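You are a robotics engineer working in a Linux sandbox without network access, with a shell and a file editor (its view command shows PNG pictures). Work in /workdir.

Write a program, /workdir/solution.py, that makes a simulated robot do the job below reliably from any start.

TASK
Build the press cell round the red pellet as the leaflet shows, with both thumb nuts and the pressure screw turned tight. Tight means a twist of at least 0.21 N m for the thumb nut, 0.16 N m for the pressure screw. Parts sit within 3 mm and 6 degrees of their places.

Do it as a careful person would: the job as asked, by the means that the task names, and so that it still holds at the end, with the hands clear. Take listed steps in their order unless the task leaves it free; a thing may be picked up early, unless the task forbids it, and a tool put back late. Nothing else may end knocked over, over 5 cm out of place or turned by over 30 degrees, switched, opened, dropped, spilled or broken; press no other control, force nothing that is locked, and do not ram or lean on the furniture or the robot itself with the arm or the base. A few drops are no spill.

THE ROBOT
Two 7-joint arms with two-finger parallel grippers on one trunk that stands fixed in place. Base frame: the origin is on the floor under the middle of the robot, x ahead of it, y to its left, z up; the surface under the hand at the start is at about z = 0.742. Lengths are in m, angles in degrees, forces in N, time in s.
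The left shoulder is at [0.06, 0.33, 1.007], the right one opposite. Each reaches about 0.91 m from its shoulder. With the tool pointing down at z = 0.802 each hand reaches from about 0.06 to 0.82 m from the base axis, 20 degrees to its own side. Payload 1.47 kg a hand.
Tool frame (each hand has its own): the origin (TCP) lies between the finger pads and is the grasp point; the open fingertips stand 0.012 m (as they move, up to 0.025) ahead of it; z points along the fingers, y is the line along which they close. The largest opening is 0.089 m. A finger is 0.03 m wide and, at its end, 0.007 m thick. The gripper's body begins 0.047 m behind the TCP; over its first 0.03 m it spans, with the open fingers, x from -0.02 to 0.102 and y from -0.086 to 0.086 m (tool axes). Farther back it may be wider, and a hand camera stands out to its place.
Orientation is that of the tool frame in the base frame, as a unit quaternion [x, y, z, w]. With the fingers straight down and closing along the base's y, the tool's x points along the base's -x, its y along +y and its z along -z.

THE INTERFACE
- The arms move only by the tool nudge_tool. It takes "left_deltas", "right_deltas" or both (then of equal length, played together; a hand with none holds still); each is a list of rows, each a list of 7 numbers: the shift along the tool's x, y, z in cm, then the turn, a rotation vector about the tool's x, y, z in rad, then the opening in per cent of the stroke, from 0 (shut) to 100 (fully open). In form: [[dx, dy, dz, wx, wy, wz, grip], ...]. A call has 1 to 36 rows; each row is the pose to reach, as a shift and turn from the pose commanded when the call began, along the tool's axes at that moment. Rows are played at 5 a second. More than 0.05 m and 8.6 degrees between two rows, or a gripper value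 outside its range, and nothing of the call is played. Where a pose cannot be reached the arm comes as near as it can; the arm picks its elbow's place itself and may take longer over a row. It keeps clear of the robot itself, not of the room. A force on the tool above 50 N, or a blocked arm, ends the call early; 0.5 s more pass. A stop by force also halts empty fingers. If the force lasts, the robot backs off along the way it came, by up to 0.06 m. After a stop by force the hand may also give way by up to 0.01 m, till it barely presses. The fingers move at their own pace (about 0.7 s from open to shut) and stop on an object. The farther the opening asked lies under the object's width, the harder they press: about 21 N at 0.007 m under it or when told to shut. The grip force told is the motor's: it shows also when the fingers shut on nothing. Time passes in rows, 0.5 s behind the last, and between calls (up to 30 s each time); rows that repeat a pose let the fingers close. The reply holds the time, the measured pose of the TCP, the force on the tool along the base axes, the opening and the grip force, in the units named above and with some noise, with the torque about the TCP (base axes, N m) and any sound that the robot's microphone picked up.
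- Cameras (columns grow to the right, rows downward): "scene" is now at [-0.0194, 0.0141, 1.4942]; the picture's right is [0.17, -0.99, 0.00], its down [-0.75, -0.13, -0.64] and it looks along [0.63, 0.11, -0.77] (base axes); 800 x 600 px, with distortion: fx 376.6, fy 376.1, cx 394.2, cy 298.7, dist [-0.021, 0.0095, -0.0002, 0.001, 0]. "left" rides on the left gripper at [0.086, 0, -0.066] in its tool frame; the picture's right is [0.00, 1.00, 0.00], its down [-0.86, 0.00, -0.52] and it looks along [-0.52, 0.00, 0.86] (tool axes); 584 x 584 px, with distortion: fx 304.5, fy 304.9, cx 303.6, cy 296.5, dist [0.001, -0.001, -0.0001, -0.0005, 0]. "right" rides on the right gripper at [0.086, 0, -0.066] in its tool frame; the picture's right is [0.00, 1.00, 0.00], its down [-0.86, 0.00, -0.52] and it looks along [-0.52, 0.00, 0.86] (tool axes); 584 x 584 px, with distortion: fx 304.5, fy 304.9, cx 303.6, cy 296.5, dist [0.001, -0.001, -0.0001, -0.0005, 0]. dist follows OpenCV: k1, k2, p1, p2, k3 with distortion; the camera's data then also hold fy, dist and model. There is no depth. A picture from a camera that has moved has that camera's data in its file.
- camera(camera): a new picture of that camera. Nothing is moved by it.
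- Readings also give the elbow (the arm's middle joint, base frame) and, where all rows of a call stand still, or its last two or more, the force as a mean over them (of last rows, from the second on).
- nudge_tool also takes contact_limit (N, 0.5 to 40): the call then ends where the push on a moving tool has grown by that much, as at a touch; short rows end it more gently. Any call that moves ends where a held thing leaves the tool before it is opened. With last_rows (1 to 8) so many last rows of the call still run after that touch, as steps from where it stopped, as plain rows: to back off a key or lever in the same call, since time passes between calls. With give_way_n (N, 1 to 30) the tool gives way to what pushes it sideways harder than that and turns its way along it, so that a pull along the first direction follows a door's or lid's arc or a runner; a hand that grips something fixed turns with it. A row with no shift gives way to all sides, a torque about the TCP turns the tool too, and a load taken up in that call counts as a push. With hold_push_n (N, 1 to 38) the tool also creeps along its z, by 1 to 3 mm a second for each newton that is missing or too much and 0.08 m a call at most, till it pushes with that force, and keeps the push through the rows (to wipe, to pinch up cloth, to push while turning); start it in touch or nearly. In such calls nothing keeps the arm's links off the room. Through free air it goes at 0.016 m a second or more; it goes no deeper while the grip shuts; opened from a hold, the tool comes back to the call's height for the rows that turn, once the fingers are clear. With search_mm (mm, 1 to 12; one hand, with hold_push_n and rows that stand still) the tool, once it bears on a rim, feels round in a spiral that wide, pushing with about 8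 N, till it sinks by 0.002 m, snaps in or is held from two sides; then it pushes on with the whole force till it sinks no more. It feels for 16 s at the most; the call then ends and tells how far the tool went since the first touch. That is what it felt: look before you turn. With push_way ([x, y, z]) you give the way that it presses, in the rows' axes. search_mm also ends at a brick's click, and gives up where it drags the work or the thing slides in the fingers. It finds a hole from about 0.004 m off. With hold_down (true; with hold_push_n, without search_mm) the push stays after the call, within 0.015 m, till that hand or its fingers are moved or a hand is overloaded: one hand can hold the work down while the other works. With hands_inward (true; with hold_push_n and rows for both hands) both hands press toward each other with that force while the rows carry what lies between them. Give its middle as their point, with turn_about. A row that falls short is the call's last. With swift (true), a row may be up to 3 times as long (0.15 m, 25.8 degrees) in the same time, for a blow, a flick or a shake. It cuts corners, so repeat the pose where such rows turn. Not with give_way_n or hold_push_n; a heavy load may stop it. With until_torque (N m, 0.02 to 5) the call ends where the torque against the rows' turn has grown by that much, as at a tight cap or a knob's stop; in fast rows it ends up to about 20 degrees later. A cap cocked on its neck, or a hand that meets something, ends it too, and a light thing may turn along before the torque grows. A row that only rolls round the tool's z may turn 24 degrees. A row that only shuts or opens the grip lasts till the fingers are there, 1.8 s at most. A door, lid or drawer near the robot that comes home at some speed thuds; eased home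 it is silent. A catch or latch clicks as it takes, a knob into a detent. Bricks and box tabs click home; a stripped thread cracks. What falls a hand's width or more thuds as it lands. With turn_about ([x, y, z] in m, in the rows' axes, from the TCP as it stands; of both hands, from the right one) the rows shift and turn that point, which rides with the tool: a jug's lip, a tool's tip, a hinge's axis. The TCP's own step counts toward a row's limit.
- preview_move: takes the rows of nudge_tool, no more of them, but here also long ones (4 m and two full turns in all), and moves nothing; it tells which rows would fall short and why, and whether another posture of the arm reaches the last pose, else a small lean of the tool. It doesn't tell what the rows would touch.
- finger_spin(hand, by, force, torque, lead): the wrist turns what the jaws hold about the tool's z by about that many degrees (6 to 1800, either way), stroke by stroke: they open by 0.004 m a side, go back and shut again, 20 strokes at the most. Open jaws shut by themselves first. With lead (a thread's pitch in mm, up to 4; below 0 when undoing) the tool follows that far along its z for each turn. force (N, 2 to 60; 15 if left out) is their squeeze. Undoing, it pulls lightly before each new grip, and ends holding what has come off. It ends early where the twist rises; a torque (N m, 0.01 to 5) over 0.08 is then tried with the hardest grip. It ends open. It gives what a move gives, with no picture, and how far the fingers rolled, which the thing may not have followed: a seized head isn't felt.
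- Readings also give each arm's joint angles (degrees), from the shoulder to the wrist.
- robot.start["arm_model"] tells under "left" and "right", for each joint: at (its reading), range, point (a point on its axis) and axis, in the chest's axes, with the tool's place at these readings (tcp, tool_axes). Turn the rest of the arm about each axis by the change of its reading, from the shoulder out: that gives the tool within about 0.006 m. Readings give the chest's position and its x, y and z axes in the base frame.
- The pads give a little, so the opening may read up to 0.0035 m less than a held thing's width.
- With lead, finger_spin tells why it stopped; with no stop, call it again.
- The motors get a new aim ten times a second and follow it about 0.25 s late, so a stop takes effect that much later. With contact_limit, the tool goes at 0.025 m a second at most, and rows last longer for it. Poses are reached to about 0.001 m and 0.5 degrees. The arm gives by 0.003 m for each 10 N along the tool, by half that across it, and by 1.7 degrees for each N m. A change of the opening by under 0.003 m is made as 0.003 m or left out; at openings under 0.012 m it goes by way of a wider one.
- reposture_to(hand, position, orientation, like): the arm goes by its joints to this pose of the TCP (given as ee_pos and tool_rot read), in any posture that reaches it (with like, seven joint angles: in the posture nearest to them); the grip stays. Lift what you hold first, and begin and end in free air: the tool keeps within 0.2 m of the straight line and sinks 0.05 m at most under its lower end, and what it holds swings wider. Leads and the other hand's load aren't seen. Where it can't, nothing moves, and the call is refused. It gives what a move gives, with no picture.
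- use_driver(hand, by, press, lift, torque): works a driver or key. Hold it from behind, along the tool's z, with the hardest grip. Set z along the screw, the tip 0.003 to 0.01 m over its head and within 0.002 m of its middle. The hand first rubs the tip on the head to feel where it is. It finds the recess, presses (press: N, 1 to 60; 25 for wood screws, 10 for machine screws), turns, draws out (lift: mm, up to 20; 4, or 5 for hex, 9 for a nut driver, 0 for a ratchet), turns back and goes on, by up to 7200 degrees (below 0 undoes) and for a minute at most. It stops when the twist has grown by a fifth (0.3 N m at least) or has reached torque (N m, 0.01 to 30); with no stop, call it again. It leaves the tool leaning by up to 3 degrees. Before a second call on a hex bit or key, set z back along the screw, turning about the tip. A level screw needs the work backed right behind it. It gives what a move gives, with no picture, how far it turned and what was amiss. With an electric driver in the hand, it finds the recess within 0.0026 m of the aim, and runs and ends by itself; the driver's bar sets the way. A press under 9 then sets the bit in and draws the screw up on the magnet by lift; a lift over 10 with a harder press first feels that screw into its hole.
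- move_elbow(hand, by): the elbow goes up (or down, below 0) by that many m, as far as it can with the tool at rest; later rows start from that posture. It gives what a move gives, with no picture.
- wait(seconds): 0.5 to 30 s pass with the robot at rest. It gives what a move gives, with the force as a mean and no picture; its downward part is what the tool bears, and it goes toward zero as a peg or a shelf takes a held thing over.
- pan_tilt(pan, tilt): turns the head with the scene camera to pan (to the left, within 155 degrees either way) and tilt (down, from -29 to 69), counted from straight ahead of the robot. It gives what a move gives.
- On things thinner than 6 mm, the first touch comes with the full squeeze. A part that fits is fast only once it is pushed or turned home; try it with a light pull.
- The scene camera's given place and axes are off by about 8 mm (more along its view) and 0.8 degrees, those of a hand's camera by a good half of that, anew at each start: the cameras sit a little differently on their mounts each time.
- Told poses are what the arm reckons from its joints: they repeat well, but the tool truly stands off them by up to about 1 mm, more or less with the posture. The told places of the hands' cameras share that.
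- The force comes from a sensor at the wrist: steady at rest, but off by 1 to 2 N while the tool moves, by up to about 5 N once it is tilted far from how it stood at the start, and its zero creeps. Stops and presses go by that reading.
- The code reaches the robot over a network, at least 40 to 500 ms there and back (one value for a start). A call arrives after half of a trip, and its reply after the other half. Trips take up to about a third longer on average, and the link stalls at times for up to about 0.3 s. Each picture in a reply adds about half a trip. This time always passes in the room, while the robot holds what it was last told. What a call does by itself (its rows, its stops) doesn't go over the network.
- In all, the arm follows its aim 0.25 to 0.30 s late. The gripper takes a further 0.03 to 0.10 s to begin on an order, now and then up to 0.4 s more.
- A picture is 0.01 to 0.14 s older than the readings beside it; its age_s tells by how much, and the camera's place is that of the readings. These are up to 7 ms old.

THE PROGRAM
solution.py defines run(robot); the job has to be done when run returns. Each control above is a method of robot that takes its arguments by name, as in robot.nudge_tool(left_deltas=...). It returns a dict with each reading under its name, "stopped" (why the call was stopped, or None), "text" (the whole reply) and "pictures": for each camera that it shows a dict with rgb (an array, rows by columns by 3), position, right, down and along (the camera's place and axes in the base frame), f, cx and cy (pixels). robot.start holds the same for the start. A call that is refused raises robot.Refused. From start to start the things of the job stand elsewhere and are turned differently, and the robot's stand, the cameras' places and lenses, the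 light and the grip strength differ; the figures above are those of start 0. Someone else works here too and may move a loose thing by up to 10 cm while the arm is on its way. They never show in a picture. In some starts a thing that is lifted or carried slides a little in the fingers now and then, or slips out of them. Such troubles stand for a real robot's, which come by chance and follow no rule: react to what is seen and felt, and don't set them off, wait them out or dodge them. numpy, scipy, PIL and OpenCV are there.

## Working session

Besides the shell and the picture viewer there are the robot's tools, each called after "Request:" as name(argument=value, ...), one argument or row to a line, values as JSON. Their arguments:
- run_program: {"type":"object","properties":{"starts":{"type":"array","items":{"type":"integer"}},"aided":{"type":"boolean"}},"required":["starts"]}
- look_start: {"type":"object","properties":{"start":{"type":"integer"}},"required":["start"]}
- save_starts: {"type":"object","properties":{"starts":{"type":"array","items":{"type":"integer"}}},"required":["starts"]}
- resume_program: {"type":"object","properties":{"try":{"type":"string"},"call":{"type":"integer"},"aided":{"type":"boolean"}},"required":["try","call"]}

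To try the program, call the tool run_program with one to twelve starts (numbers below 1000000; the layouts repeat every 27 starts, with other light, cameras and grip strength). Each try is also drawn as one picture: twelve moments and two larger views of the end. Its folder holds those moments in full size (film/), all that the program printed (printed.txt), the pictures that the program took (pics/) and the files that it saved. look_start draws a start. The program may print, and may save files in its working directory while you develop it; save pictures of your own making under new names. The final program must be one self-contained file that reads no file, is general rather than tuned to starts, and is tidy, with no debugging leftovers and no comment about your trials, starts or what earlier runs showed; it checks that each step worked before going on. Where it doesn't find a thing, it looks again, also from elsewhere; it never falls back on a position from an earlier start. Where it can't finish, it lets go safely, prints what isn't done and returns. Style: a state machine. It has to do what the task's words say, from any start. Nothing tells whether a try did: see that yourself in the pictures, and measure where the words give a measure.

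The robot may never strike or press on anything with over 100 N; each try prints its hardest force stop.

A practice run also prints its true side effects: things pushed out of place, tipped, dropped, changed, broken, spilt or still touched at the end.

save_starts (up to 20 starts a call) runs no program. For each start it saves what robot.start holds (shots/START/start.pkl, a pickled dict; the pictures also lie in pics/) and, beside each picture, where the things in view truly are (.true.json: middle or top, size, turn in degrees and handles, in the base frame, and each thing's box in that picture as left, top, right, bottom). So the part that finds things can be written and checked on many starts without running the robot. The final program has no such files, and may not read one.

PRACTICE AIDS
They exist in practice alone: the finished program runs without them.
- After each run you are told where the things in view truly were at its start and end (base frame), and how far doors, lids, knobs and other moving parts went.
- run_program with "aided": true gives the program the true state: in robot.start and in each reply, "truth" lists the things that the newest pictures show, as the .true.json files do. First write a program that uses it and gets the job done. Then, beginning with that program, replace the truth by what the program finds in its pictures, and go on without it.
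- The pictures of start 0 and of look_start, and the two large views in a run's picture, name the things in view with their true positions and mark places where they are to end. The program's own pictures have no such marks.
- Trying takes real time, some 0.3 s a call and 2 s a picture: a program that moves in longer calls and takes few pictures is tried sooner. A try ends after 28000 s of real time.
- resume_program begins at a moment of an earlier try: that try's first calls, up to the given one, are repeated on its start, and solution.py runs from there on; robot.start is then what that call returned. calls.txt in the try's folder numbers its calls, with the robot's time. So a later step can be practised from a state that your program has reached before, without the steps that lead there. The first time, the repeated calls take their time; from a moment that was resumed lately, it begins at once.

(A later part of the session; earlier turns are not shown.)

```bash
cd /workdir && cat dev/p2_parts.py
```

```text
# ------------------------------------------------------------------- the parts

# Colours as (log R/G, log B/G, log G) against the bench mat, each with its tolerance.
WHITE = [((0.29, 0.13, 0.60), (0.14, 0.14, 0.35))]
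STEEL = [((0.29, 0.13, 0.25), (0.14, 0.14, 0.75))]
BLACK = [((0.29, 0.13, -1.05), (0.20, 0.20, 0.80))]
BEIGE = [((0.42, -0.15, 0.18), (0.17, 0.17, 0.45))]
BRASS = [((0.50, -0.60, 0.10), (0.22, 0.40, 0.70)), ((0.30, -0.05, 0.75), (0.14, 0.30, 0.30))]
BLUE = [((-0.08, 0.60, -0.42), (0.30, 0.25, 0.65))]
RED = [((1.10, -0.15, -0.70), (0.45, 0.35, 0.65))]


@dataclass(eq=False)
class Kind:
    name: str
    shape: Shape
    tints: list
    face: tuple  # inner radius, radius and height of the upper face that bears the tint
    span: float  # the width that the jaws take
    grip: float  # where the fingertips go, over the underside
    rest: float = 3.7  # the underside's height over the bench, as it lies ready
    merit: float = 0.25  # how well a picture must match to show it
    clarity: float = 0.45  # the same, for its outline alone, when it has tumbled
    below: tuple = ()  # further tubes, which only show when it has tumbled
    reversible: bool = False

    def __post_init__(self):
        tubes = [*self.below, *(self.shape.tubes / MM).round(1)]
        rings = Counter((0, r, z) for _, bore, radius, foot, top in tubes for r in (bore, radius) for z in (foot, top))
        self.solid = Shape(tubes, [ring for ring, count in rings.items() if ring[1] and count == 1])
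        _, _, radius, foot, top = max(self.shape.tubes, key=lambda tube: tube[2] * (tube[4] - tube[3]))
        self.girth, self.waist = 2 * radius, foot + 0.6 * (top - foot)  # where it is taken when it has tumbled
        self.face = np.array(self.face) * MM
        self.span, self.grip, self.rest = self.span * MM, self.grip * MM, self.rest * MM
        self.height = self.shape.tubes[:, 4].max()
        self.round = self.shape.slab is None


POSTS = (-70, 70)
FRAME = Kind("frame",
             Shape([(x, 0, 7, 14.7, 105.7) for x in POSTS] + [(x, 0, 4, 105.7, 133.7) for x in POSTS],
                   [(0, 19, 14.2)] + [(x, 6.8, 105.7) for x in POSTS] + [(x, 3.5, 133.7) for x in POSTS],
                   slab=(90, 36, 0.7, 14.7)),
             STEEL, face=(0, 0, 14.7), span=14.5, grip=70, rest=0)
LOWER_INSULATOR = Kind("white insulator",
                       Shape([(0, 0, 18, 0, 7), (0, 13.5, 18, 7, 12.6)],
                             [(0, 18, 12.6), (0, 13.5, 12.1)], [(0, 18, 0.2)]),
                       WHITE, face=(13.5, 18, 12.6), span=36, grip=5.5, clarity=0.65)
ANVIL = Kind("steel anvil",
             Shape([(0, 0, 12.9, 0, 10.3), (0, 0, 6.3, 10.3, 26.2)],
                   [(0, 5.6, 26.1), (0, 12.7, 10.1)], [(0, 12.9, 0), (0, 6.4, 11.1)]),
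             STEEL, face=(0, 12.7, 10.5), span=12.7, grip=13.5, merit=0.1)
SLEEVE = Kind("beige sleeve",
              Shape([(0, 7, 17, 0, 3.2), (0, 7, 12.3, 3.2, 32.6)],
                    [(0, 12.3, 32.3), (0, 6.7, 31.8)], [(0, 17, 3.2), (0, 17, 0)]),
              BEIGE, face=(7, 12, 32.6), span=24, grip=14)
JACKET = Kind("blue jacket",
              Shape([(0, 13, 18.9, 0, 22.8)], [(0, 18.9, 22.8), (0, 13, 22)], [(0, 18.8, 0)]),
              BLUE, face=(13, 18.9, 22.8), span=36.7, grip=7, reversible=True)
PELLET = Kind("red pellet", Shape([(0, 0, 6.4, 0, 8.6)], [(0, 6.4, 8.6)], [(0, 6.4, 0.2)]),
              RED, face=(0, 6.4, 8.6), span=12.8, grip=4, reversible=True)
PLUNGER = Kind("brass plunger",
               Shape([(0, 0, 12.9, 18.3, 29.5), (0, 0, 6.3, 0, 18.3)],
                     [(0, 13, 29.2)], [(0, 13, 18.8), (0, 6.2, 0)]),
               BRASS, face=(0, 12.8, 29.2), span=26, grip=18)
UPPER_INSULATOR = Kind("black insulator",
                       Shape([(0, 13.5, 18, 0, 5), (0, 0, 18, 5, 12.6)],
                             [(0, 17.9, 12.3), (0, 8.9, 13.2)], [(0, 17.8, 0)]),
                       BLACK, face=(8.9, 17.9, 12.6), span=36, grip=4.5)
BRIDGE = Kind("blue bridge",
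              Shape([(0, 5, 11, 12, 17.5)],
                    [(0, 11, 17.5), (0, 5.3, 16)] + [(x, 4.6, 11.5) for x in POSTS],
                    slab=(86, 16, 0, 11.8)),
              BLUE, face=(0, 0, 11.8), span=32, grip=2)
WASHER = Kind("washer", Shape([(0, 5, 10.7, 0, 3.6)], [(0, 10.6, 3.6), (0, 5, 3.2)]),
              STEEL, face=(5, 10.6, 3.6), span=21.4, grip=-4, rest=10.7, merit=0.1, reversible=True)
PEG = Shape([(0, 0, 7, -7, 0)], [(0, 6.8, 0)], [(0, 7, -7)])  # what a washer lies ready on
NUT = Kind("thumb nut", Shape([(0, 4.6, 13.7, 5, 14.6)], [(0, 13.4, 14.6), (0, 4.6, 14.3)], [(0, 13.7, 5)]),
           BRASS, face=(4.6, 13.4, 14.6), span=27.2, grip=5, below=((0, 4.6, 9, 0, 5),))
SCREW = Kind("pressure screw",
             Shape([(0, 0, 16.6, 36, 49.6), (0, 0, 4.8, 0, 36)], [(0, 16.8, 49.2)], [(0, 16.5, 36)]),
             BLACK, face=(0, 16.5, 49.6), span=33.2, grip=36)
TWINS = {ANVIL: WASHER, PLUNGER: NUT, UPPER_INSULATOR: SCREW}  # alike in colour and girth


# --------------------------------------------------------------- finding things

def tint(colours):
    logs = np.log(colours + 4)
    return np.stack([logs[..., 0] - logs[..., 1], logs[..., 2] - logs[..., 1], logs[..., 1]], -1)


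def mat_tint(pictures):
    colours = np.vstack([picture.smooth[::4, ::4].reshape(-1, 3) for picture in pictures])
    red, green, blue = colours.T
    return tint(np.median(colours[(green > 1.15 * red) & (green > 1.03 * blue) & (green > 30)], 0))


def likeness(colours, tints, mat):
    seen = tint(colours) - mat
    return np.max([1 / (1 + (((seen - middle) / tolerance) ** 2).sum(-1) ** 2) for middle, tolerance in tints], 0)


def stencil(radius, pitch):
    ticks = np.arange(-int(radius / pitch) - 2, int(radius / pitch) + 3) * pitch
    return np.meshgrid(ticks, ticks)


def weighted_mean(image, weights, pattern=1.0):
    kernel = (pattern * weights / weights.sum()).astype(np.float32)
    return cv2.filter2D(image.astype(np.float32), -1, kernel, borderType=cv2.BORDER_CONSTANT)


def rim_votes(colours, radius, grain, pitch):
    """For each place in a plan view, how much of a circle round it is an edge."""
    x, y = stencil(radius, pitch)
    rim, twice = (1 - np.abs(np.hypot(x, y) - radius) / pitch).clip(0), 2 * np.arctan2(y, x)
    dy, dx = np.gradient(colours, axis=(0, 1))
    xx, yy, xy = (dx * dx).sum(2), (dy * dy).sum(2), (dx * dy).sum(2)
    power = xx + yy + (1.5 * grain) ** 2
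    return (weighted_mean((xx - yy) / power, rim, np.cos(twice))
            + weighted_mean(2 * xy / power, rim, np.sin(twice))).clip(0.001)


def slab_votes(alike, shown, kind, pitch):
    """For each place in a plan view, how well a slab of that colour fits there, and at which yaw."""
    length, width = kind.shape.slab[:2]
    x, y = stencil(np.hypot(length, width) + 0.02, pitch)
    yaws, votes = np.arange(0, 180, 3), []
    for yaw in yaws:
        cos, sin, _ = heading(yaw)
        beyond = np.maximum(np.abs(x * cos + y * sin) - length, np.abs(y * cos - x * sin) - width)
        inside, border = 1.0 * (beyond < 0), 1.0 * ((beyond > 0) & (beyond < 0.014))
        votes.append(weighted_mean(np.where(shown, alike, 0.4), inside) - weighted_mean(alike * shown, border))
    return np.max(votes, 0), yaws[np.argmax(votes, 0)]


def spot(picture, kind, mat, around, reach):
    """Where the picture shows things of this kind near a place and at its height, the likeliest first.

    What lies in line with a known thing is left out.
    """
    pitch, margin = (1.0 * MM, 0.02) if kind.round else (2.5 * MM, 0.1)
    x, y = stencil(reach + margin, pitch)
    foot = np.stack([around[0] + x, around[1] + y, np.full(x.shape, around[2])], -1)
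    inner, radius, face_z = kind.face
    eye, sparse = picture.camera.pos, foot[::2, ::2] + face_z * UP
    sparse = eye + (sparse - eye) * (eye[2] - BENCH_Z) / (eye[2] - sparse[..., 2:])
    shown = picture.shows(sparse.reshape(-1, 3)).reshape(sparse.shape[:2])
    shown = cv2.resize(shown.astype(np.uint8), x.shape, interpolation=cv2.INTER_NEAREST)
    alike = likeness(picture.colours(foot + face_z * UP), kind.tints, mat)
    if kind.round:
        spans = np.hypot(*stencil(radius, pitch))
        rims = [rim_votes(picture.colours(foot + z * UP), r, picture.grain, pitch) for _, r, z in kind.shape.rims]
        votes = np.prod(rims, 0) ** (1 / len(rims)) * weighted_mean(
            alike * shown, 1.0 * ((spans > inner + pitch / 2) & (spans < radius - pitch / 2)))
        yaws, spread, reaches = 0 * x, (4, 4, 0, 0, 0, 0), (3, 2, 1.5)
    else:
        votes, yaws = slab_votes(alike, shown, kind, pitch)
        spread, reaches = (10, 10, 0, 0, 0, 6), (8, 6, 4, 2.5, 1.5)
    found = []
    for _ in range(5):
        best = np.unravel_index(np.argmax(votes), votes.shape)
        if votes[best] < 0.15:
            break
        match = fit([picture], kind.shape, Pose.upright(foot[best], yaws[best]), spread, reaches)
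        found.append((votes[best] * match.score * match.share, match.pose))
        votes[np.hypot(x - x[best], y - y[best]) < margin] = 0
    return [pose for merit, pose in sorted(found, key=lambda entry: -entry[0]) if merit > kind.merit]


def spot_colour(picture, kind, mat, around, reach):
    """Where the picture shows patches of this kind's colour and size near a place, the likeliest first."""
    pitch, radius = 1.5 * MM, kind.girth / 2
    x, y = stencil(reach, pitch)
    plan = np.stack([around[0] + x, around[1] + y, np.full(x.shape, BENCH_Z + TRAY_FLOOR + 0.8 * radius)], -1)
    shown = picture.shows(plan.reshape(-1, 3)).reshape(x.shape)
    alike = likeness(picture.colours(plan), kind.tints[:1], mat) * shown
    spans = np.hypot(*stencil(2.5 * radius, pitch)) / radius
    votes = weighted_mean(alike, 1.0 * (spans < 0.8)) - weighted_mean(alike, 1.0 * (np.abs(spans - 2) < 0.5))
    found = []
    while votes.max() > 0.4 and len(found) < 3:
        best = np.unravel_index(np.argmax(votes), votes.shape)
        found.append(Pose.upright(at_height(plan[best], BENCH_Z + kind.rest)))
        votes[np.hypot(x - x[best], y - y[best]) < 2 * radius] = 0
    return found


def floor_near(pictures, mat, pos, radius):
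    """The height of what a part stands on: the bench where the mat shows round it, else a tray."""
    ring = np.array([at_height(pos, BENCH_Z) + (radius + 0.008) * heading(angle) for angle in range(0, 360, 10)])
    hues = (tint(np.vstack([picture.colours(ring) for picture in pictures])) - mat)[:, :2]
    return BENCH_Z + TRAY_FLOOR * (np.mean(np.abs(hues).max(1) < 0.14) < 0.4)


def measure_loose(pictures, kind, mat, guess):
    """Measures a part that stands near a guessed place: on its rest, on a tray's floor or on the bench."""
    spread = (4, 4, 4, 0, 0, 0 if kind.round else 3)
    drops = {0.0, TRAY_FLOOR - kind.rest, -kind.rest}
    match = max((fit(pictures, kind.shape, Pose(guess.pos + drop * UP, guess.rot), spread, (6, 4, 2.5, 1.5))
                 for drop in drops), key=lambda found: found.score)
    pos = match.pose.pos
    floors = floor_near(pictures, mat, pos, kind.span / 2) + np.array([0.0, kind.rest - TRAY_FLOOR])
    gaps = np.abs(floors - pos[2] - MM)
    if gaps.min() < 4 * MM:
        pos[2] = floors[np.argmin(gaps)]
    return match


def is_lookalike(pictures, kind, mat, guess, score):
    """Whether what stands near a guessed place matches an empty peg or a twin, rather than a part of this kind."""
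    if kind is WASHER:
        return fit(pictures, PEG, guess, (4, 4, 4, 0, 0, 0)).score > max(0.3, 0.7 * score)
    twin = TWINS.get(kind)
    poses = spot(pictures[-1], twin, mat, at_height(guess.pos, BENCH_Z + twin.rest), 0.02) if twin else []
    matches = (measure_loose(pictures, twin, mat, pose) for pose in poses)
    return any(match.score > max(0.5, score) and apart(match.pose.pos, guess.pos) < 0.02 for match in matches)


def measure_tumbled(pictures, kind, mat, around, standing):
    """The pose of a round part near a place, its axis in any direction, if that clearly beats the standing one."""
    shape, count = kind.solid, 12
    maps = [picture.edge_maps(count) for picture in pictures]
    x, y = stencil(0.02, 2 * MM)
    shifts = np.stack([x, y, 0 * x], -1).reshape(-1, 1, 3)
    belts = np.array([(foot + top) / 2 * UP + 0.6 * radius * heading(angle)
                      for _, _, radius, foot, top in shape.tubes for angle in range(0, 360, 45)])

    def sag(tilt):
        """How far the part's lowest point lies under the middle of its underside."""
        cos, sin, _ = heading(tilt)
        return (shape.rings[:, 1] * sin - shape.rings[:, 2] * cos).max()

    def best_shift(pose):
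        edges = []
        for picture, edge_map in zip(pictures, maps):
            _, pixels, normals, _ = picture.trace(shape, pose)
            pixels = pixels + picture.project(pose.pos + shifts) - picture.project(pose.pos)
            u, v = np.rint(pixels).astype(int).clip(0, np.array(edge_map.shape[:0:-1]) - 1).T
            ways = np.rint(np.arctan2(normals[:, 1], normals[:, 0]) * count / np.pi).astype(int) % count
            edges.append(edge_map[ways[:, None], v, u])
        colours = np.array([picture.colours(pose.outer(belts) + shifts) for picture in pictures])
        votes = likeness(colours, kind.tints, mat).mean((0, 2)) * np.vstack(edges).sum(0)
        return Pose(pose.pos + shifts[np.argmax(votes), 0], pose.rot)

    best, merit = None, evidence(pictures, shape, fit(pictures, shape, standing, (4, 4, 4, 0, 0, 0)).pose) + 70
    for tilt in (0, 18, 36, 54, 72, 90) + (() if kind.reversible else (108, 144, 180)):
        for angle in np.linspace(0, 360, max(1, int(24 * heading(tilt)[1])), endpoint=False):
            rot = turn(tilt * heading(angle))
            foot = at_height(around - kind.waist * rot[:, 2], BENCH_Z + TRAY_FLOOR / 2 + sag(tilt))
            pose = fit(pictures, shape, best_shift(Pose(foot, rot)), (6, 6, 6, 20, 20, 0), (6, 4, 3, 2, 1.5)).pose
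            if pose.pos[2] - sag(pose.tilt) > BENCH_Z - 4.5 * MM and evidence(pictures, shape, pose) > merit:
                best, merit = pose, evidence(pictures, shape, pose)
    return best if best and evidence(pictures, shape, best, kind.clarity) > 0 else None


def measure_seated(pictures, kind, place, rise):
    """Measures a part at its place, or caught higher up on its way there if that fits clearly better."""
    def match(height):
        guess = Pose(place.pos + height * UP, place.rot)
        return fit(pictures, kind.shape, guess, (2, 2, 3, 0, 0, 0 if kind.round else 1))

    seated = match(0.0)
    caught = max(map(match, np.arange(3.5 * MM, rise + 3.5 * MM, 3.5 * MM)), key=lambda found: found.score)
    return caught if caught.score > seated.score + 0.12 else seated


def pellet_share(pictures, mat, place):
    """How much of the pellet's face shows red at its place, down in the bore, where it has no outline."""
    _, radius, z = PELLET.face
    x, y = stencil(radius, 0.5 * MM)
    points = place.outer(np.stack([x, y, z + 0 * x], -1)[np.hypot(x, y) < radius - MM])
    colours = np.vstack([picture.colours(points)[picture.shows(points)] for picture in pictures])
    return float(np.sum(tint(colours)[:, 0] - mat[0] > 0.85) / max(len(colours), 20))


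def measure_held(picture, kind, held):
    """Measures a part in the fingers; it has left the pose that it had only if that fits clearly better."""
    def match(pose, play):
        spread = (0.3, 0.3, play, 0, 0 if kind.round else play, 0)
        return fit([picture], kind.shape, picture.tool @ pose, spread, (3, 2, 1.5))

    pads = Pose.upright([0, 0, tip_ahead(kind.span) - 4 * MM])
    changes = [Pose.upright([0, 0, down * MM]) for down in (-4, -2, 2, 3.5, 5, 6.5, 8, 10, 12)]
    if not kind.round:
        changes += [pads.moved(np.array([0, 0, 0, 0, lean, 0])) @ pads.inverse() for lean in (-12, -8, -4, 4, 8, 12)]
    same = match(held, 1.5)
    other = max((match(change @ held, 1.5) for change in changes), key=lambda found: found.score)
    return other if other.score > same.score + 0.12 else same


def lean_of(held):
    """How far a held part is turned about the line between the pads."""
    return float(np.degrees(np.arctan2(-held.rot[0, 2], -held.rot[2, 2])))
```

```bash
cd /workdir && cat dev/p3_arm.py
```

```text
# -------------------------------------------------------------------- the arms

DOWN = np.diag([-1.0, 1.0, -1.0])
TRAVEL_Z = 0.935
LOOK_Z = 0.86
BODY_BOXES = np.array([(-22, 22, -80, 80, -150, -47), (0, 104, -18, 18, -150, -47),
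                       (-120, 50, -60, 60, -300, -190)]) * MM
CAMERA_TIP = np.array([104, 0, -47]) * MM
FINGERTIPS = np.array([(-15, 0, 24), (15, 0, 24), (0, 0, -20)]) * MM
TRIMS = (np.array(list(product(*[(0, -1, 1, -2, 2)] * 3, *[(0, -1, 1)] * 3)))
         * np.repeat([MM, np.radians(0.5)], 3))
STILL = Pose.upright([0, 0, 0])


class Slipped(Exception):
    """The jaws no longer hold their load."""


def lean_and_yaw(rot):
    """A tool's orientation as a yaw about the vertical, then a lean (a rotation vector)."""
    axis = np.cross(-UP, rot[:, 2])
    sine = np.linalg.norm(axis)
    lean = axis * np.degrees(np.arctan2(sine, -rot[2, 2])) / max(sine, 1e-9)
    return lean, bearing(-turn(-lean) @ rot[:, 0])


def clearance(tool, width, obstacles):
    """The least level gap between the hand and upright cylinders (x, y, radius, top)."""
    boxes, gap = np.array([*hand_boxes(width), *BODY_BOXES]), np.inf
    for x, y, radius, top in obstacles:
        axis = tool.inner([(x, y, z) for z in np.linspace(BENCH_Z, top, 8)])
        nearest = tool.outer(axis[:, None].clip(boxes[:, 0::2], boxes[:, 1::2]))
        spans = np.hypot(*(nearest[nearest[..., 2] < top + 0.003, :2] - [x, y]).T)
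        gap = min(gap, spans.min(initial=np.inf) - radius)
    return gap


class Arm:
    """One arm with its hand and camera.

    The hand's yaw is counted as a swivel from the arm's own direction, where
    the wrist has its stop; moves never turn it through there.
    """
    SPAN = 0.637
    HAND = (0.076, 0.247)  # how far the TCP lies outward of and under the wrist
    SWIVELS = np.arange(30, 331, 3)
    POSTURE = [25, 10, 0, 120, 0, 60, -90]

    def __init__(self, robot, side):
        self.robot, self.side = robot, side
        self.sign = 1 if side == "left" else -1
        self.shoulder = np.array([0.06, 0.33 * self.sign, 1.007])
        self.home = np.array([0.46, 0.33 * self.sign, 0.97])
        self.mount, self.mat, self.opening = CAMERA_MOUNT, None, STROKE
        self.load = None  # the width of what the jaws hold
        self.note(robot.start)

    def note(self, reply):
        self.reply = reply
        self.pose = Pose(np.array(self.reading("ee_pos")), Rotation.from_quat(self.reading("tool_rot")).as_matrix())
        self.width, self.twist = self.reading("grip_width"), self.reading("ft_torque")[2]
        if self.load and self.width < self.load - 3 * MM:
            self.load = None
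            raise Slipped
        return reply

    def reading(self, name):
        return self.reply[f"{self.side}_{name}"]

    @property
    def yaw(self):
        return lean_and_yaw(self.pose.rot)[1]

    def azimuth(self, pos):
        return bearing(pos - self.shoulder)

    def swivel(self, pos, yaw):
        return (yaw - self.azimuth(pos)) % 360

    def sideways(self, pos, swivel=90):
        """A yaw with the camera on the side toward the other arm."""
        return self.azimuth(pos) + self.sign * swivel

    def overreach(self, pos, lean):
        """By how much the arm is too short for the hand to stand at a place with this lean."""
        wrist = pos + turn(lean) @ (self.HAND[1] * UP - self.HAND[0] * heading(self.azimuth(pos)))
        return max(0.0, np.linalg.norm(wrist - self.shoulder) - self.SPAN)

    def lean_for(self, pos):
        """The least outward lean, as a rotation vector, with which the hand reaches a place."""
        leans = np.outer(range(30), np.cross(heading(self.azimuth(pos)), UP))
        return next((lean for lean in leans if not self.overreach(pos, lean)), leans[-1])

    def stance(self, pos, yaw, pitch=0.0):
        """The hand pointing down, or pitched so that its camera rises."""
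        return Pose(pos, turn(self.lean_for(pos)) @ turn(UP * yaw) @ DOWN @ turn([0, pitch, 0]))

    def play(self, steps, **options):
        """Plays poses given in the tool's axes; tells why they were stopped, if they were."""
        rows = [[*map(float, 100 * step.pos), *map(float, Rotation.from_matrix(step.rot).as_rotvec()),
                 float(np.clip(100 * self.opening / STROKE, 0, 100))] for step in steps]
        return self.note(self.robot.nudge_tool(**{self.side + "_deltas": rows}, **options))["stopped"]

    def move(self, goal, stride=0.035, **options):
        """Goes straight to a pose, starting and stopping softly."""
        while True:
            ends = []
            for pose in (self.pose, goal):
                lean, yaw = lean_and_yaw(pose.rot)
                ends.append(np.r_[pose.pos, lean, self.swivel(pose.pos, yaw)])
            change = ends[1] - ends[0]
            angle = np.linalg.norm(change[3:6]) + abs(change[6]) + 150 * apart(goal.pos, self.pose.pos)
            count = int(np.ceil(1.3 * max(np.linalg.norm(change[:3]) / stride, angle / 7.5, 0.1)))
            shares = np.arange(1, count + 1) / count
            shares -= 0.3 * np.sin(2 * np.pi * shares) / (2 * np.pi)
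            path = [Pose(at[:3], turn(at[3:6]) @ turn(UP * (at[6] + self.azimuth(at[:3]))) @ DOWN)
                    for at in ends[0] + shares[:36, None] * change]
            stopped = self.play([self.pose.inverse() @ pose for pose in path], **options)
            if stopped or count <= 36 or np.linalg.norm(self.pose.pos - path[-1].pos) > 0.02:
                return stopped

    def settle(self, goal, marks=FINGERTIPS):
        """Goes to a pose, then trims it for the marks (points in the tool's axes) to stand right.

        The arm moves in whole steps along and about the base's axes, so a
        slight lean serves as the fine adjustment.  Tells whether it got there.
        """
        self.move(goal)
        for slack in (0.2 * MM, 0.45 * MM):
            levers = marks @ self.pose.rot.T
            misses = (self.pose.pos + levers - goal.outer(marks)
                      + TRIMS[:, None, :3] + np.cross(TRIMS[:, None, 3:], levers))
            skews = Rotation.from_matrix(self.pose.rot @ goal.rot.T).as_rotvec() + TRIMS[:, 3:]
            costs = (((misses * [1, 1, 0.3]) ** 2).sum(2).mean(1) + ((0.025 * skews) ** 2).sum(1)
                     + slack ** 2 * TRIMS.any(1))
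            trim = TRIMS[np.argmin(costs)]
            if not trim.any():
                break
            local = trim.reshape(2, 3) @ self.pose.rot
            self.play([Pose(local[0], turn(np.degrees(local[1])))] * 2)
        return np.linalg.norm(self.pose.pos - goal.pos) < 2.5 * MM

    def shift(self, by, stride=0.035, **options):
        return self.move(Pose(self.pose.pos + by, self.pose.rot), stride, **options)

    def rise(self, z):
        if z > self.pose.pos[2] + MM:
            self.move(self.stance(at_height(self.pose.pos, z), self.yaw))

    def travel(self, pos, yaw, over=TRAVEL_Z):
        """Goes up, across above everything on the bench, and down."""
        if apart(pos, self.pose.pos) > 0.012:
            self.rise(over)
            self.move(self.stance(at_height(pos, max(over, pos[2])), yaw))
        if np.linalg.norm(pos - self.pose.pos) > 2 * MM or abs(wrapped(yaw - self.yaw)) > 1:
            self.move(self.stance(pos, yaw))

    def feel(self, by, limit=3.0, pace=1.0 * MM):
        """Moves slowly until it touches something; tells whether it did."""
        count = int(np.clip(np.linalg.norm(by) / pace, 2, 36))
        way = self.pose.rot.T @ by
        return bool(self.play([Pose.upright(way * (i + 1) / count) for i in range(count)], contact_limit=limit))

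    def jaws(self, opening):
        self.opening, self.load = min(opening, STROKE), None
        self.play([STILL] * 3)

    def take(self, span):
        """Shuts the jaws; tells whether they hold something of that width."""
        self.jaws(0)
        if abs(self.width - span) < 2.5 * MM:
            self.load = self.width
        return self.load is not None

    def roll(self, degrees, rows):
        self.play([Pose.upright([0, 0, 0], degrees * (i + 1) / rows) for i in range(rows)])

    def spin(self, degrees, torque, pitch):
        """Runs a thread along, stroke by stroke; tells whether the twist rose to the torque, and how far it turned."""
        self.load = None
        reply = self.note(self.robot.finger_spin(hand=self.side, by=float(degrees), force=20, torque=torque,
                                                 lead=float(pitch / MM)))
        self.opening = self.width
        return "torque asked" in (reply["stopped"] or ""), abs(reply.get("fingers rolled", degrees))

    def look(self):
        shot = self.robot.camera(camera=self.side)["pictures"][self.side]
        return Picture(shot, self.pose.pos, self.width, self.mount)

    def take_posture(self):
        """Goes home in the posture from which the whole bench is reached smoothly."""
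        goal = self.stance(self.home, self.sideways(self.home))
        self.note(self.robot.reposture_to(hand=self.side, position=goal.pos.tolist(), like=self.POSTURE,
                                          orientation=Rotation.from_matrix(goal.rot).as_quat().tolist()))

    def park(self):
        aside = self.home + [-0.03, 0.09 * self.sign, 0]
        self.travel(aside, self.sideways(aside))

    def calibrate_camera(self):
        """Tells whether the fingers' outline was found."""
        pictures = []
        for opening in (STROKE, 0.05, 0.02):
            self.jaws(opening)
            pictures.append(self.look())
        self.jaws(STROKE)
        self.mount, share = calibrate(pictures)
        self.mat = mat_tint(pictures)
        return share > 0.65
```

```bash
cd /workdir && sed -n 1,300p dev/p4_job.py
```

```text
# --------------------------------------------------------------------- the job

@dataclass(eq=False)
class Step:
    """One picture of the leaflet; heights are those of the part's underside over the bench, in mm."""
    kind: Kind
    side: str  # the tray that it comes from
    guide: Kind  # the part that it goes into or over
    entry: float  # where it first meets its guide
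    stop: float  # where the hand sets it down
    seat: float  # where it ends
    x: float = 0.0  # its place along the frame
    pitch: float = 0.0
    torque: float = 0.0

    def __post_init__(self):
        for name in ("entry", "stop", "seat", "x", "pitch"):
            setattr(self, name, getattr(self, name) * MM)
        self.inside = self.stop + min(6.5 * MM, 0.45 * (self.entry - self.stop))  # a touch under this is past the rim


LEAFLET = [Step(LOWER_INSULATOR, "left", FRAME, 15, 11.8, 12),
           Step(ANVIL, "left", LOWER_INSULATOR, 25.5, 20.8, 21),
           Step(SLEEVE, "left", ANVIL, 47.5, 32.5, 33),
           Step(JACKET, "left", SLEEVE, 66.5, 36.7, 37),
           Step(PELLET, "left", SLEEVE, 67, 63.5, 48),
           Step(PLUNGER, "left", SLEEVE, 66.5, 57.5, 58),
           Step(UPPER_INSULATOR, "left", PLUNGER, 88, 82.4, 83),
           Step(BRIDGE, "right", FRAME, 134, 105.7, 106),
           *(Step(WASHER, "right", FRAME, 134, 121, 118, x) for x in POSTS),
           *(Step(NUT, "right", FRAME, 134, 128.8, 121.7, x, pitch=1.25, torque=0.21) for x in POSTS),
           Step(SCREW, "right", BRIDGE, 124, 103.4, 98, pitch=1.5, torque=0.16)]
EASIEST_FIRST = [PELLET, JACKET, SLEEVE, LOWER_INSULATOR, UPPER_INSULATOR, PLUNGER, ANVIL,
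                 BRIDGE, SCREW, NUT, WASHER]
LOOKOUTS = {"frame": [(0.58, 0.04), (0.50, 0.15), (0.50, -0.08), (0.62, 0.2)],
            "left": [(0.63, 0.31), (0.63, 0.18), (0.63, 0.44), (0.48, 0.3), (0.48, 0.1),
                     (0.6, -0.03), (0.38, 0.22), (0.48, 0.5)],
            "right": [(0.63, -0.18), (0.62, -0.06), (0.63, -0.32), (0.48, -0.25), (0.48, -0.05),
                      (0.6, 0.12), (0.38, -0.22), (0.55, -0.5)]}
# Where a part that meets the rim of its guide is tried next: x and y in mm, yaw in degrees.
OFFSETS = [0.36 * np.sqrt(i) * heading(137.5 * i) for i in range(26)]
TWISTS = [(0, 0, 0.5), (0, 0, -0.5)]
EASY_REACH = 0.665
NEAR_POST = np.array([0.43, 0.0, 0.0])
FAR_EDGE_X = 0.77
FINGER_ROOM = 0.012
LEAST_PITCH, MOST_PITCH = -24, 60  # beyond these the camera or the wrist comes too near the bench
TOLERANCE = 0.003
MOST_VISITS = 20


class Failure(Exception):
    pass


class Job:
    """The state machine: each state is a method that returns the next one."""

    def __init__(self, robot):
        self.robot = robot
        self.arms = {side: Arm(robot, side) for side in ("left", "right")}
        self.side = "left"  # the arm at work
        self.todo = list(LEAFLET)
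        self.frame = None
        self.fitted = []  # (step, its pose on the frame)
        self.loose = []  # (kind, pose) as last seen
        self.decoys = []  # (kind, place) of what only looks like a part
        self.vacant = []  # flat places that parts were taken from
        self.snags = []  # poses of the tool at which it failed to take the wanted part
        self.upset = False  # whether parts may have tumbled
        self.leads = []  # places where the wanted part may lie
        self.part = None  # where that part lies, or lay
        self.held = None  # its pose in the tool's axes
        self.sight = np.zeros(3)  # how far from that pose the camera showed it before it was lifted
        self.aim = None  # the point of the bench under its place, from its being carried there until it is inspected
        self.slack = []  # threaded parts whose twist stayed too low
        self.visits = Counter()

    def run(self):
        state = self.prepare
        while state:
            self.visits[state.__name__, len(self.todo)] += 1
            try:
                if self.visits[state.__name__, len(self.todo)] > MOST_VISITS:
                    raise Failure(f"no progress in '{state.__name__}'")
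                state = state()
            except Slipped:
                state = self.lost
            except (Failure, self.robot.Refused) as failure:
                state = self.give_up(failure)

    # ---- what is known

    @property
    def step(self):
        return self.todo[0]

    @property
    def arm(self):
        return self.arms[self.side]

    def cell(self):
        """The frame and the parts on it, as (shape, pose)."""
        if self.frame is None:
            return []
        return [(FRAME.shape, self.frame)] + [(step.kind.shape, self.frame @ pose) for step, pose in self.fitted]

    def posts(self):
        return [self.frame.outer([x * MM, 0, 0]) for x in POSTS]

    def frame_is_near(self):
        return (all(apart(post, self.arms["right"].shoulder) < EASY_REACH for post in self.posts())
                and apart(self.frame.pos, self.arms["left"].shoulder) < EASY_REACH)

    def obstacles(self):
        things = self.cell() + [(kind.shape, pose) for kind, pose in self.loose]
        things += [(PEG, Pose.upright(at_height(at, BENCH_Z + kind.rest))) for kind, at in self.decoys]
        return [(*pose.outer([x, 0, 0])[:2], radius, pose.pos[2] + top)
                for shape, pose in things for x, _, radius, _, top in shape.tubes]

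    def room(self, tool, width):
        """How free the hand stands at a pose: of things beside it, of the leaflet and of the wrist's stop."""
        gap = clearance(tool, width, [pillar for pillar in self.obstacles() if apart(pillar, tool.pos) > 0.012])
        overhang = max(0.0, tool.outer(CAMERA_TIP)[0] - FAR_EDGE_X)
        overturn = max(0.0, abs(self.arm.swivel(tool.pos, lean_and_yaw(tool.rot)[1]) - 180) - 155)
        snags = sum(np.prod(np.diag(snag.rot.T @ tool.rot) ** [0, 4, 20])
                    for snag in self.snags if apart(snag.pos, tool.pos) < 0.012)
        return min(gap, 0.03) - overhang - overturn - 0.05 * snags

    def best_yaw(self, pos, width, yaws=None):
        arm = self.arm
        return max(arm.azimuth(pos) + arm.SWIVELS if yaws is None else yaws,
                   key=lambda yaw: self.room(arm.stance(pos, yaw), width) - 2e-5 * abs(wrapped(yaw - arm.sideways(pos))))

    def use(self, side):
        """Leaves the bench to one arm."""
        self.side = side
        self.arms["right" if side == "left" else "left"].park()

    def use_arm_for(self, place):
        """Changes over to the other arm where the one at work would have to stretch."""
        if apart(place, self.arm.shoulder) > EASY_REACH:
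            self.use(min(self.arms, key=lambda side: apart(place, self.arms[side].shoulder)))

    def look(self):
        picture = self.arm.look()
        if self.held is not None:
            picture.covers = [(self.step.kind.shape, picture.tool @ self.held)]
        return picture

    def other_yaw(self, pos, yaw):
        swivel = self.arm.swivel(pos, yaw)
        return yaw + (60 if swivel < 90 or 180 < swivel < 270 else -60)

    def two_views(self, pos, yaw, over=TRAVEL_Z):
        """Two pictures of what lies under a place, from different sides; the hand ends at this yaw."""
        pictures = []
        for angle in (self.other_yaw(pos, yaw), yaw):
            self.arm.travel(pos, angle, over)
            pictures.append(self.look())
        return pictures

    def measure_frame(self, pictures, guess):
        """Takes the frame's place from the pictures; tells whether they show it near the guess."""
        guess = Pose(at_height(guess.pos, BENCH_Z), guess.rot)
        on_it = [(step.kind.shape, guess @ pose) for step, pose in self.fitted]
        match = fit([picture.behind(on_it) for picture in pictures], FRAME.shape, guess,
                    (4, 4, 0.5, 0, 0, 3), (8, 5, 3, 2, 1.5))
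        if match.score > 0.35:
            self.frame = match.pose
        return match.score > 0.35

    # ---- getting ready

    def prepare(self):
        for arm in self.arms.values():
            arm.take_posture()
        for arm in self.arms.values():
            for swivel in (90, 50, 130):
                arm.travel(arm.home, arm.sideways(arm.home, swivel))
                if arm.calibrate_camera():
                    break
            else:
                raise Failure(f"the {arm.side} camera does not show the fingers")
        self.use("left")
        return self.find_frame

    def find_frame(self):
        """Looks for the frame, or for the bridge once that covers it."""
        arm, known = self.arm, [] if self.frame is None else [self.frame]
        kind, z = next(((BRIDGE, step.seat) for step, _ in self.fitted if step.kind is BRIDGE), (FRAME, 0.0))
        for lookout in [pose.pos for pose in known] + LOOKOUTS["frame"]:
            pos = at_height(lookout, 0.98 + z / 2)
            arm.travel(pos, arm.sideways(pos), pos[2])
            for guess in spot(self.look(), kind, arm.mat, at_height(pos, BENCH_Z + z), 0.2)[:1] + known:
                if self.frame is not None and abs(wrapped(guess.yaw - self.frame.yaw)) > 90:
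                    guess = guess @ Pose.upright([0, 0, 0], 180)
                pos = at_height(guess.pos, self.headroom())
                if self.measure_frame(self.two_views(pos, arm.sideways(pos), pos[2]), guess):
                    if self.held is not None:
                        return self.carry if self.frame_is_near() else self.set_down
                    if self.aim is not None:
                        return self.inspect
                    return self.find_part if self.frame_is_near() else self.draw_frame
            known = []
        return self.find_frame

    def draw_frame(self):
        """Slides the frame, by one post, to where both arms reach all of it."""
        arm, post = min(((arm, post) for arm in self.arms.values() for post in self.posts()),
                        key=lambda pair: pair[1][0] + 5 * max(0.0, apart(pair[1], pair[0].shoulder) - 0.69))
        self.use(arm.side)
        along = self.frame.inner(post)
        hold = at_height(post, BENCH_Z + FRAME.grip + tip_ahead(FRAME.span))
        yaw = self.best_yaw(hold, 0.05)
        arm.opening = 0.05
        arm.travel(at_height(hold, TRAVEL_Z), yaw)
        if not self.measure_frame([self.look()], self.frame):
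            return self.find_frame
        hold = at_height(self.frame.outer(along), hold[2])
        arm.settle(arm.stance(at_height(hold, 0.91), yaw))
        if not arm.feel(hold - arm.pose.pos, 5) and arm.take(FRAME.span):
            corner = np.array([min(hold[0], NEAR_POST[0]), hold[1], hold[2] + 1.5 * MM])
            for goal in (corner, at_height(NEAR_POST, corner[2])):
                arm.move(arm.stance(goal, yaw), 0.008)
            arm.shift(-1.5 * MM * UP)
        arm.jaws(0.05)
        self.frame = Pose(self.frame.pos + at_height(arm.pose.pos - hold, 0), self.frame.rot)
        arm.rise(TRAVEL_Z)
        return self.find_frame

    # ---- fetching a part

    def find_part(self):
        if not self.todo:
            return self.withdraw
        kind = self.step.kind
        self.use(self.step.side)
        wanted = Counter(step.kind for step in self.todo if step.side == self.step.side)
        last_seen = [pose.pos for other, pose in self.loose if other is kind]
        for lookout in self.leads + last_seen[:1] + LOOKOUTS[self.step.side]:
            pos = at_height(lookout, TRAVEL_Z)
            arm = self.arm
            arm.opening = STROKE
            arm.travel(pos, arm.sideways(pos, 60))
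            picture = self.look().behind(self.cell())
            seen = []
            for other in (other for other in EASIEST_FIRST if wanted[other]):
                poses = spot(picture, other, arm.mat, at_height(pos, BENCH_Z + other.rest), 0.17)
                if self.upset and other is kind and kind.round and kind.tints is not STEEL:
                    poses += spot_colour(picture, kind, arm.mat, pos, 0.17)
                poses = [pose for pose in poses if pose.pos[0] < FAR_EDGE_X + 0.05
                         and not any(decoy is other and apart(pose.pos, at) < 0.008 for decoy, at in self.decoys)]
                for pose in poses[:wanted[other]]:
                    seen.append((other, pose))
                    picture.covers.append((other.shape, pose))
            self.loose = seen + [entry for entry in self.loose if entry[0] not in dict(seen) and entry[0] is not kind]
            found = [pose for other, pose in seen if other is kind]
            if found:
                self.part = found[0]
                self.use_arm_for(self.part.pos)
                return self.grasp
        self.decoys, self.upset = [], True
        return self.inspect

    def grasp(self):
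        arm, kind = self.arm, self.step.kind
        opening, reach = kind.span + FINGER_ROOM, kind.grip + tip_ahead(kind.span)
        yaws = None if kind.round else [self.part.yaw, self.part.yaw + 180]
        yaw = self.best_yaw(self.part.pos + reach * UP, opening, yaws)
        by_frame = any(apart(self.part.pos, post) < 0.085 for post in self.posts())
        pictures = self.two_views(at_height(self.part.pos, 0.9 if by_frame else LOOK_Z), yaw)
        pictures = [picture.behind(self.cell()) for picture in pictures]
        match = measure_loose(pictures, kind, arm.mat, self.part)
        if is_lookalike(pictures, kind, arm.mat, self.part, match.score):
            return self.dismiss
        tumbled = self.upset and kind.round and measure_tumbled(pictures, kind, arm.mat, self.part.pos, match.pose)
        if tumbled and tumbled.tilt > 8:
            self.part = tumbled
            return self.grasp_tumbled
        if tumbled:
            match = measure_loose(pictures, kind, arm.mat, Pose.upright(tumbled.pos))
        if match.score < 0.25:
            return self.dismiss
        if not kind.round:
            yaw += wrapped(match.pose.yaw - yaw, 180)
        self.part = Pose.upright(match.pose.pos, yaw)
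        tool = Pose(self.part.pos + reach * UP, arm.stance(at_height(self.part.pos, BENCH_Z + 0.085), yaw).rot)
        return self.lift if self.close_on(tool, kind.span, kind.height - kind.grip, 4 * MM) else self.find_part

    def dismiss(self):
        """Notes that what was looked at is not the wanted part."""
        self.decoys.append((self.step.kind, self.part.pos))
        return self.find_part

    def grasp_tumbled(self):
        """Takes a tumbled part; best across its axis, with the camera on the side of its top."""
        arm, kind, tilt = self.arm, self.step.kind, self.part.tilt
```

```bash
cd /workdir && sed -n 300,600p dev/p4_job.py
```

```text
        arm, kind, tilt = self.arm, self.step.kind, self.part.tilt
        waist, along = self.part.outer(kind.waist * UP), bearing(-self.part.rot[:, 2])
        self.forget(waist)
        forward, hover = np.clip(MOST_PITCH - tilt, LEAST_PITCH, 0), waist + 0.06 * UP
        choices = []
        for skew, pitch in product(range(-180, 180, 5), {forward, 0.6 * forward, 0.0}):
            rot = arm.stance(hover, along + skew, pitch).rot
            tool = Pose(waist + (7 * MM - tip_ahead(kind.girth)) * rot[:, 2], rot)
            back, aside, _ = heading(tilt)[1] * (heading(skew) - heading(0))
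            cost = 0.06 * aside ** 2 - 0.01 * back + 1e-4 * pitch + arm.overreach(hover, lean_and_yaw(rot)[0])
            choices.append((min(self.room(tool, kind.girth + FINGER_ROOM), 0.01) - cost, skew, tool))
        _, skew, tool = max(choices, key=lambda choice: choice[0])
        arm.travel(at_height(waist, max(LOOK_Z, arm.pose.pos[2])), along + skew)
        if not self.close_on(tool, kind.girth, kind.girth / 2 + 7 * MM, (12 if tilt > 150 else 8) * MM):
            return self.find_part
        rot = turn(UP * wrapped(skew, 180)) @ self.part.rot  # the pads square it as they close
        self.held = arm.pose.inverse() @ Pose(waist - kind.waist * rot[:, 2], rot)
        arm.shift(0.03 * UP, 0.01)
        return self.set_down

    def close_on(self, tool, span, depth, slack):
        """Lowers the open jaws round a part that reaches so deep between them; tells whether they then hold it."""
        arm, above = self.arm, (depth + 8 * MM) * UP
        hover = Pose(tool.pos + above, tool.rot)
        opening = span + FINGER_ROOM / (2 if any(apart(snag.pos, tool.pos) < 0.012 for snag in self.snags) else 1)
        arm.opening = opening
        if not arm.move(hover, contact_limit=10) and arm.settle(hover):
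            if not arm.feel(-above, pace=1.5 * MM):
                arm.settle(tool)
            if arm.pose.pos[2] < tool.pos[2] + slack and arm.take(span):
                return True
            arm.jaws(opening)
        self.snags.append(tool)
        arm.shift(above)
        arm.rise(LOOK_Z)
        return False

    def forget(self, place):
        """Strikes the part at this place off the obstacles; it is looked for there if it gets lost."""
        self.loose = [entry for entry in self.loose if apart(entry[1].pos, place) > 0.025]
        self.leads = [place]

    def lift(self):
        arm, kind = self.arm, self.step.kind
        held = arm.pose.inverse() @ self.part
        self.held = Pose(held.pos * [1, 0, 1], turn([0, lean_of(held), 0]) @ DOWN)
        picture = arm.look()
        match = measure_held(picture, kind, self.held)
        sight = picture.tool.inner(match.pose.pos) - self.held.pos
        self.sight = sight.clip(-2.5 * MM, 2.5 * MM) * (match.score > 0.25)
        self.forget(self.part.pos)
        if kind not in (PLUNGER, WASHER, SCREW):
            self.vacant.append(self.part.pos)
        arm.shift(0.03 * UP, 0.01)
        if self.part.pos[2] > BENCH_Z + 2 * TRAY_FLOOR and kind is WASHER:
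            self.decoys.append((kind, self.part.pos))
        return self.carry

    def see_hold(self, picture):
        """Measures anew how the part sits in the fingers; tells whether it has slid."""
        match = measure_held(picture.bare(), self.step.kind, Pose(self.held.pos + self.sight, self.held.rot))
        held = picture.tool.inverse() @ match.pose
        held.pos -= self.sight
        slid = match.score > 0.25 and (abs(held.pos[2] - self.held.pos[2]) > 1.3 * MM
                                       or abs(lean_of(held) - lean_of(self.held)) > 3)
        if slid:
            self.held = held
        return slid

    def lost(self):
        """Gets clear of a part that has slipped out, and lets it come to rest."""
        arm = self.arm
        self.held, self.aim, self.upset, self.leads = None, None, True, [arm.pose.pos] + self.leads
        arm.rise(TRAVEL_Z)
        arm.jaws(STROKE)
        self.robot.wait(seconds=3)
        return self.inspect if apart(arm.pose.pos, self.frame.outer([self.step.x, 0, 0])) < 0.05 else self.find_part

    def resting_stance(self):
        """Where the tool stands the held part, as upright as it can turn it, on a place that has room for the hand."""
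        arm, kind = self.arm, self.step.kind
        if not kind.round:
            return self.part @ self.held.inverse()
        pitch = np.clip(-lean_of(self.held), LEAST_PITCH, MOST_PITCH)
        places = [place for place in self.vacant if 0.5 < apart(place, arm.shoulder) < 0.73]
        choices = []
        for place in places or [at_height(self.part.pos, BENCH_Z + TRAY_FLOOR)]:
            for rank, swivel in enumerate((180, 160, 200, 140, 220) if pitch > 5 else (110, 250, 70, 290)):
                rot = arm.stance(place + 0.04 * UP, arm.azimuth(place) + swivel, pitch).rot
                waist, foot = rot @ self.held.outer(kind.waist * UP), rot @ self.held.pos
                tool = Pose(place - at_height(waist, min(foot[2], -0.025)), rot)
                room = clearance(tool, arm.width + FINGER_ROOM, self.obstacles())
                choices.append((min(room, 0.015) - 0.03 * abs(apart(place, arm.shoulder) - 0.58) - 3e-4 * rank, tool))
        return max(choices, key=lambda choice: choice[0])[1]

    def set_down(self):
        """Puts the part down, to take it anew."""
        arm, kind, tool, over = self.arm, self.step.kind, self.resting_stance(), self.headroom()
        arm.travel(at_height(tool.pos, over), lean_and_yaw(tool.rot)[1], over)
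        arm.move(Pose(at_height(tool.pos, over), tool.rot))
        arm.settle(Pose(tool.pos + 0.015 * UP, tool.rot))
        arm.feel(-0.036 * UP)
        self.leads = [(arm.pose @ self.held).outer(kind.waist * UP)]
        self.held, self.aim, self.upset = None, None, True
        arm.jaws(arm.width + FINGER_ROOM)
        arm.shift((kind.height + 0.01) * UP, 0.015)
        arm.move(Pose(at_height(arm.pose.pos, TRAVEL_Z), arm.pose.rot))
        arm.move(arm.stance(arm.pose.pos, arm.yaw))
        return self.find_part if self.frame_is_near() else self.draw_frame

    # ---- fitting it

    def headroom(self):
        """A height at which the hand, with what it holds, passes over the cell."""
        return TRAVEL_Z if self.held is None else max(TRAVEL_Z, BENCH_Z + FRAME.height + self.held.pos[2] + 0.025)

    def carry(self):
        """Takes the part over its place, and measures that place from close by."""
        arm, step, kind = self.arm, self.step, self.step.kind
        place = self.frame.outer([step.x, 0, step.stop + self.held.pos[2]])
        yaws = None if kind.round else [self.frame.yaw, self.frame.yaw + 180]
        yaw = self.best_yaw(place, kind.span + FINGER_ROOM, yaws)
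        over = self.headroom()
        arm.travel(at_height(place, over), self.other_yaw(place, yaw), over)
        picture = self.look()
        self.see_hold(picture)
        if not self.measure_frame([picture], self.frame):
            return self.find_frame
        hover = max(LOOK_Z, BENCH_Z + step.entry + self.held.pos[2] + 0.035)
        pictures = self.two_views(at_height(self.frame.outer([step.x, 0, 0]), hover), yaw, over)
        self.see_hold(pictures[-1])
        if not self.measure_frame(pictures, self.frame):
            return self.find_frame
        axis = self.frame.outer([step.x, 0, 0])
        for guide in (cover for cover in self.cell()[1:] if cover[0] is step.guide.shape):
            others = [cover for cover in self.cell()[1:] if cover[0] is not guide[0]]
            match = fit([picture.behind(others) for picture in pictures], *guide, (2, 2, 1, 0, 0, 0))
            axis = (match.pose if match.score > 0.25 else guide[1]).pos
        if not kind.round:
            yaw += wrapped(self.frame.yaw - yaw, 180)
        self.aim = Pose.upright(at_height(axis, BENCH_Z), yaw)
        return self.seat

    def height(self):
        """That of the held part's underside over the bench."""
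        return (self.arm.pose @ self.held).pos[2] - BENCH_Z

    def seat(self):
        """Lowers the part by touch; where it meets a rim, lifts it and tries a little aside."""
        arm, step, kind = self.arm, self.step, self.step.kind
        first_round = self.visits["seat", len(self.todo)] % 2
        offsets = OFFSETS[:1] + ([] if kind.round else TWISTS) + OFFSETS[1:]
        marks = [(0, 0, 0)] if kind.round else [(x * MM, 0, 0) for x in POSTS]
        for x, y, twist in offsets[:10] if first_round else offsets:
            start = Pose.upright([x * MM, y * MM, step.entry + 4 * MM], twist)
            arm.settle(self.aim @ start @ self.held.inverse(), self.held.outer(marks))
            touched = arm.feel((step.stop - 4 * MM - self.height()) * UP, 3 if kind.round else 2)
            if step.stop + 2.5 * MM < self.height() < step.entry - 5 * MM:
                touched = arm.feel((step.stop - 4 * MM - self.height()) * UP, 6)
            if touched and self.height() < step.inside:
                return self.start_thread if step.torque else self.centre
            arm.shift((step.entry + 5 * MM - self.height()) * UP, 0.006)
            if self.see_hold(self.look()) or not touched:
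                return self.carry
        return self.carry if first_round else self.set_down

    def centre(self):
        """Slides a part of the stack onto the frame's axis, so that the plays of the parts do not add up."""
        arm, step = self.arm, self.step
        if step.kind.round and step.kind is not PELLET and not step.x:
            part = Pose.upright(at_height(self.frame.pos, BENCH_Z + self.height() + 0.5 * MM), self.aim.yaw)
            if apart(part.pos, (arm.pose @ self.held).pos) > 0.4 * MM:
                arm.settle(part @ self.held.inverse(), self.held.pos[None])
        return self.release

    def knob_grip(self, yaw):
        """Where the tool stands to turn the threaded part."""
        kind = self.step.kind
        return self.arm.stance(self.part.pos + (kind.grip + tip_ahead(kind.span)) * UP, yaw)

    def start_thread(self):
        self.part = Pose.upright(at_height((self.arm.pose @ self.held).pos, BENCH_Z + self.step.stop))
        self.held = None
        return self.run_down

    def regrip(self):
        """Puts the open jaws round a threaded part that still stands too high."""
        arm = self.arm
        arm.opening = self.step.kind.span + FINGER_ROOM
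        tool = self.knob_grip(arm.yaw)
        arm.settle(Pose(tool.pos + 0.02 * UP, tool.rot))
        return self.release if arm.feel(-0.02 * UP) else self.run_down

    def run_down(self):
        """Spins the part down its thread until the twist rises."""
        arm, step = self.arm, self.step
        ahead, snug = 360 * (self.part.pos[2] - BENCH_Z - step.seat) / step.pitch, False
        while ahead > -1440 and not snug:
            snug, rolled = arm.spin(np.clip(ahead + 270, 360, 1080), 1.35 * step.torque, step.pitch)
            ahead -= max(rolled, 90)
            self.part.pos[2] = BENCH_Z + step.seat + max(ahead, 0) * step.pitch / 360
            arm.settle(self.knob_grip(arm.yaw))
        return self.tighten

    def tighten(self):
        """Turns on in small steps until the wrist, at rest, reads more than the twist asked for."""
        arm, step = self.arm, self.step
        best = 0.0
        for _ in range(5):
            arm.jaws(step.kind.span + FINGER_ROOM)
            arm.settle(self.knob_grip(arm.azimuth(self.part.pos) + 240))
            zero = arm.twist
            if not arm.take(step.kind.span):
                break
            for _ in range(10):
                arm.roll(2.5, 2)
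                best = max(best, arm.twist - zero)
                if best > 1.25 * step.torque:
                    return self.release
            if best < step.torque / 2:
                return self.run_down
            arm.roll(140, 6)
        if best < step.torque:
            self.slack.append(f"the {step.kind.name} holds a twist of only {best:.2f} N m")
        return self.release

    def release(self):
        arm, step = self.arm, self.step
        self.held = None
        arm.jaws(step.kind.span + FINGER_ROOM)
        arm.shift((step.entry - step.stop + step.kind.height - step.kind.grip + 0.005) * UP, 0.015)
        return self.inspect

    def inspect(self):
        """Looks whether the part sits at its place; if it does not, it is worked on again or searched for."""
        arm, step, kind = self.arm, self.step, self.step.kind
        pos = self.frame.outer([step.x, 0, max(LOOK_Z - BENCH_Z, step.entry + kind.height + 0.048)])
        arm.opening = 0.07
        pictures = self.two_views(pos, self.best_yaw(pos, 0.07) if self.aim is None else self.aim.yaw)
        self.aim = Pose.upright(at_height(pos, BENCH_Z), arm.yaw)
        seat = Pose.upright([step.x, 0, step.seat])
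        if not self.measure_frame([picture.behind([(kind.shape, self.frame @ seat)]) for picture in pictures], self.frame):
            return self.find_frame
        place, pictures = self.frame @ seat, [picture.behind(self.cell()) for picture in pictures]
        if kind is PELLET:
            match = Match(place, pellet_share(pictures, arm.mat, place), 1.0)
        else:
            match = measure_seated(pictures, kind, place, step.entry - step.seat)
        self.part, miss = match.pose, place.inner(match.pose.pos)
        if match.score < 0.25:
            self.aim = None
            return self.find_part
        if step.torque and miss[2] > TOLERANCE:
            return self.regrip
        self.aim = None
        if not step.torque and np.linalg.norm(miss) > TOLERANCE:
            return self.grasp
        self.fitted.append((self.todo.pop(0), self.frame.inverse() @ match.pose))
        self.leads, self.snags = [], []
        return self.find_part

    # ---- the end

    def withdraw(self):
        for arm in self.arms.values():
            arm.park()
        for fault in self.slack:
            print("Not done:", fault)

    def give_up(self, failure):
        print("Stopped:", failure)
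        print("Not done:", ", ".join(step.kind.name for step in self.todo))
        with suppress(Slipped, self.robot.Refused):
            if self.held is not None:
                self.set_down()
        with suppress(self.robot.Refused):
            self.arm.jaws(self.arm.width + FINGER_ROOM)
            self.withdraw()


def run(robot):
    Job(robot).run()
```

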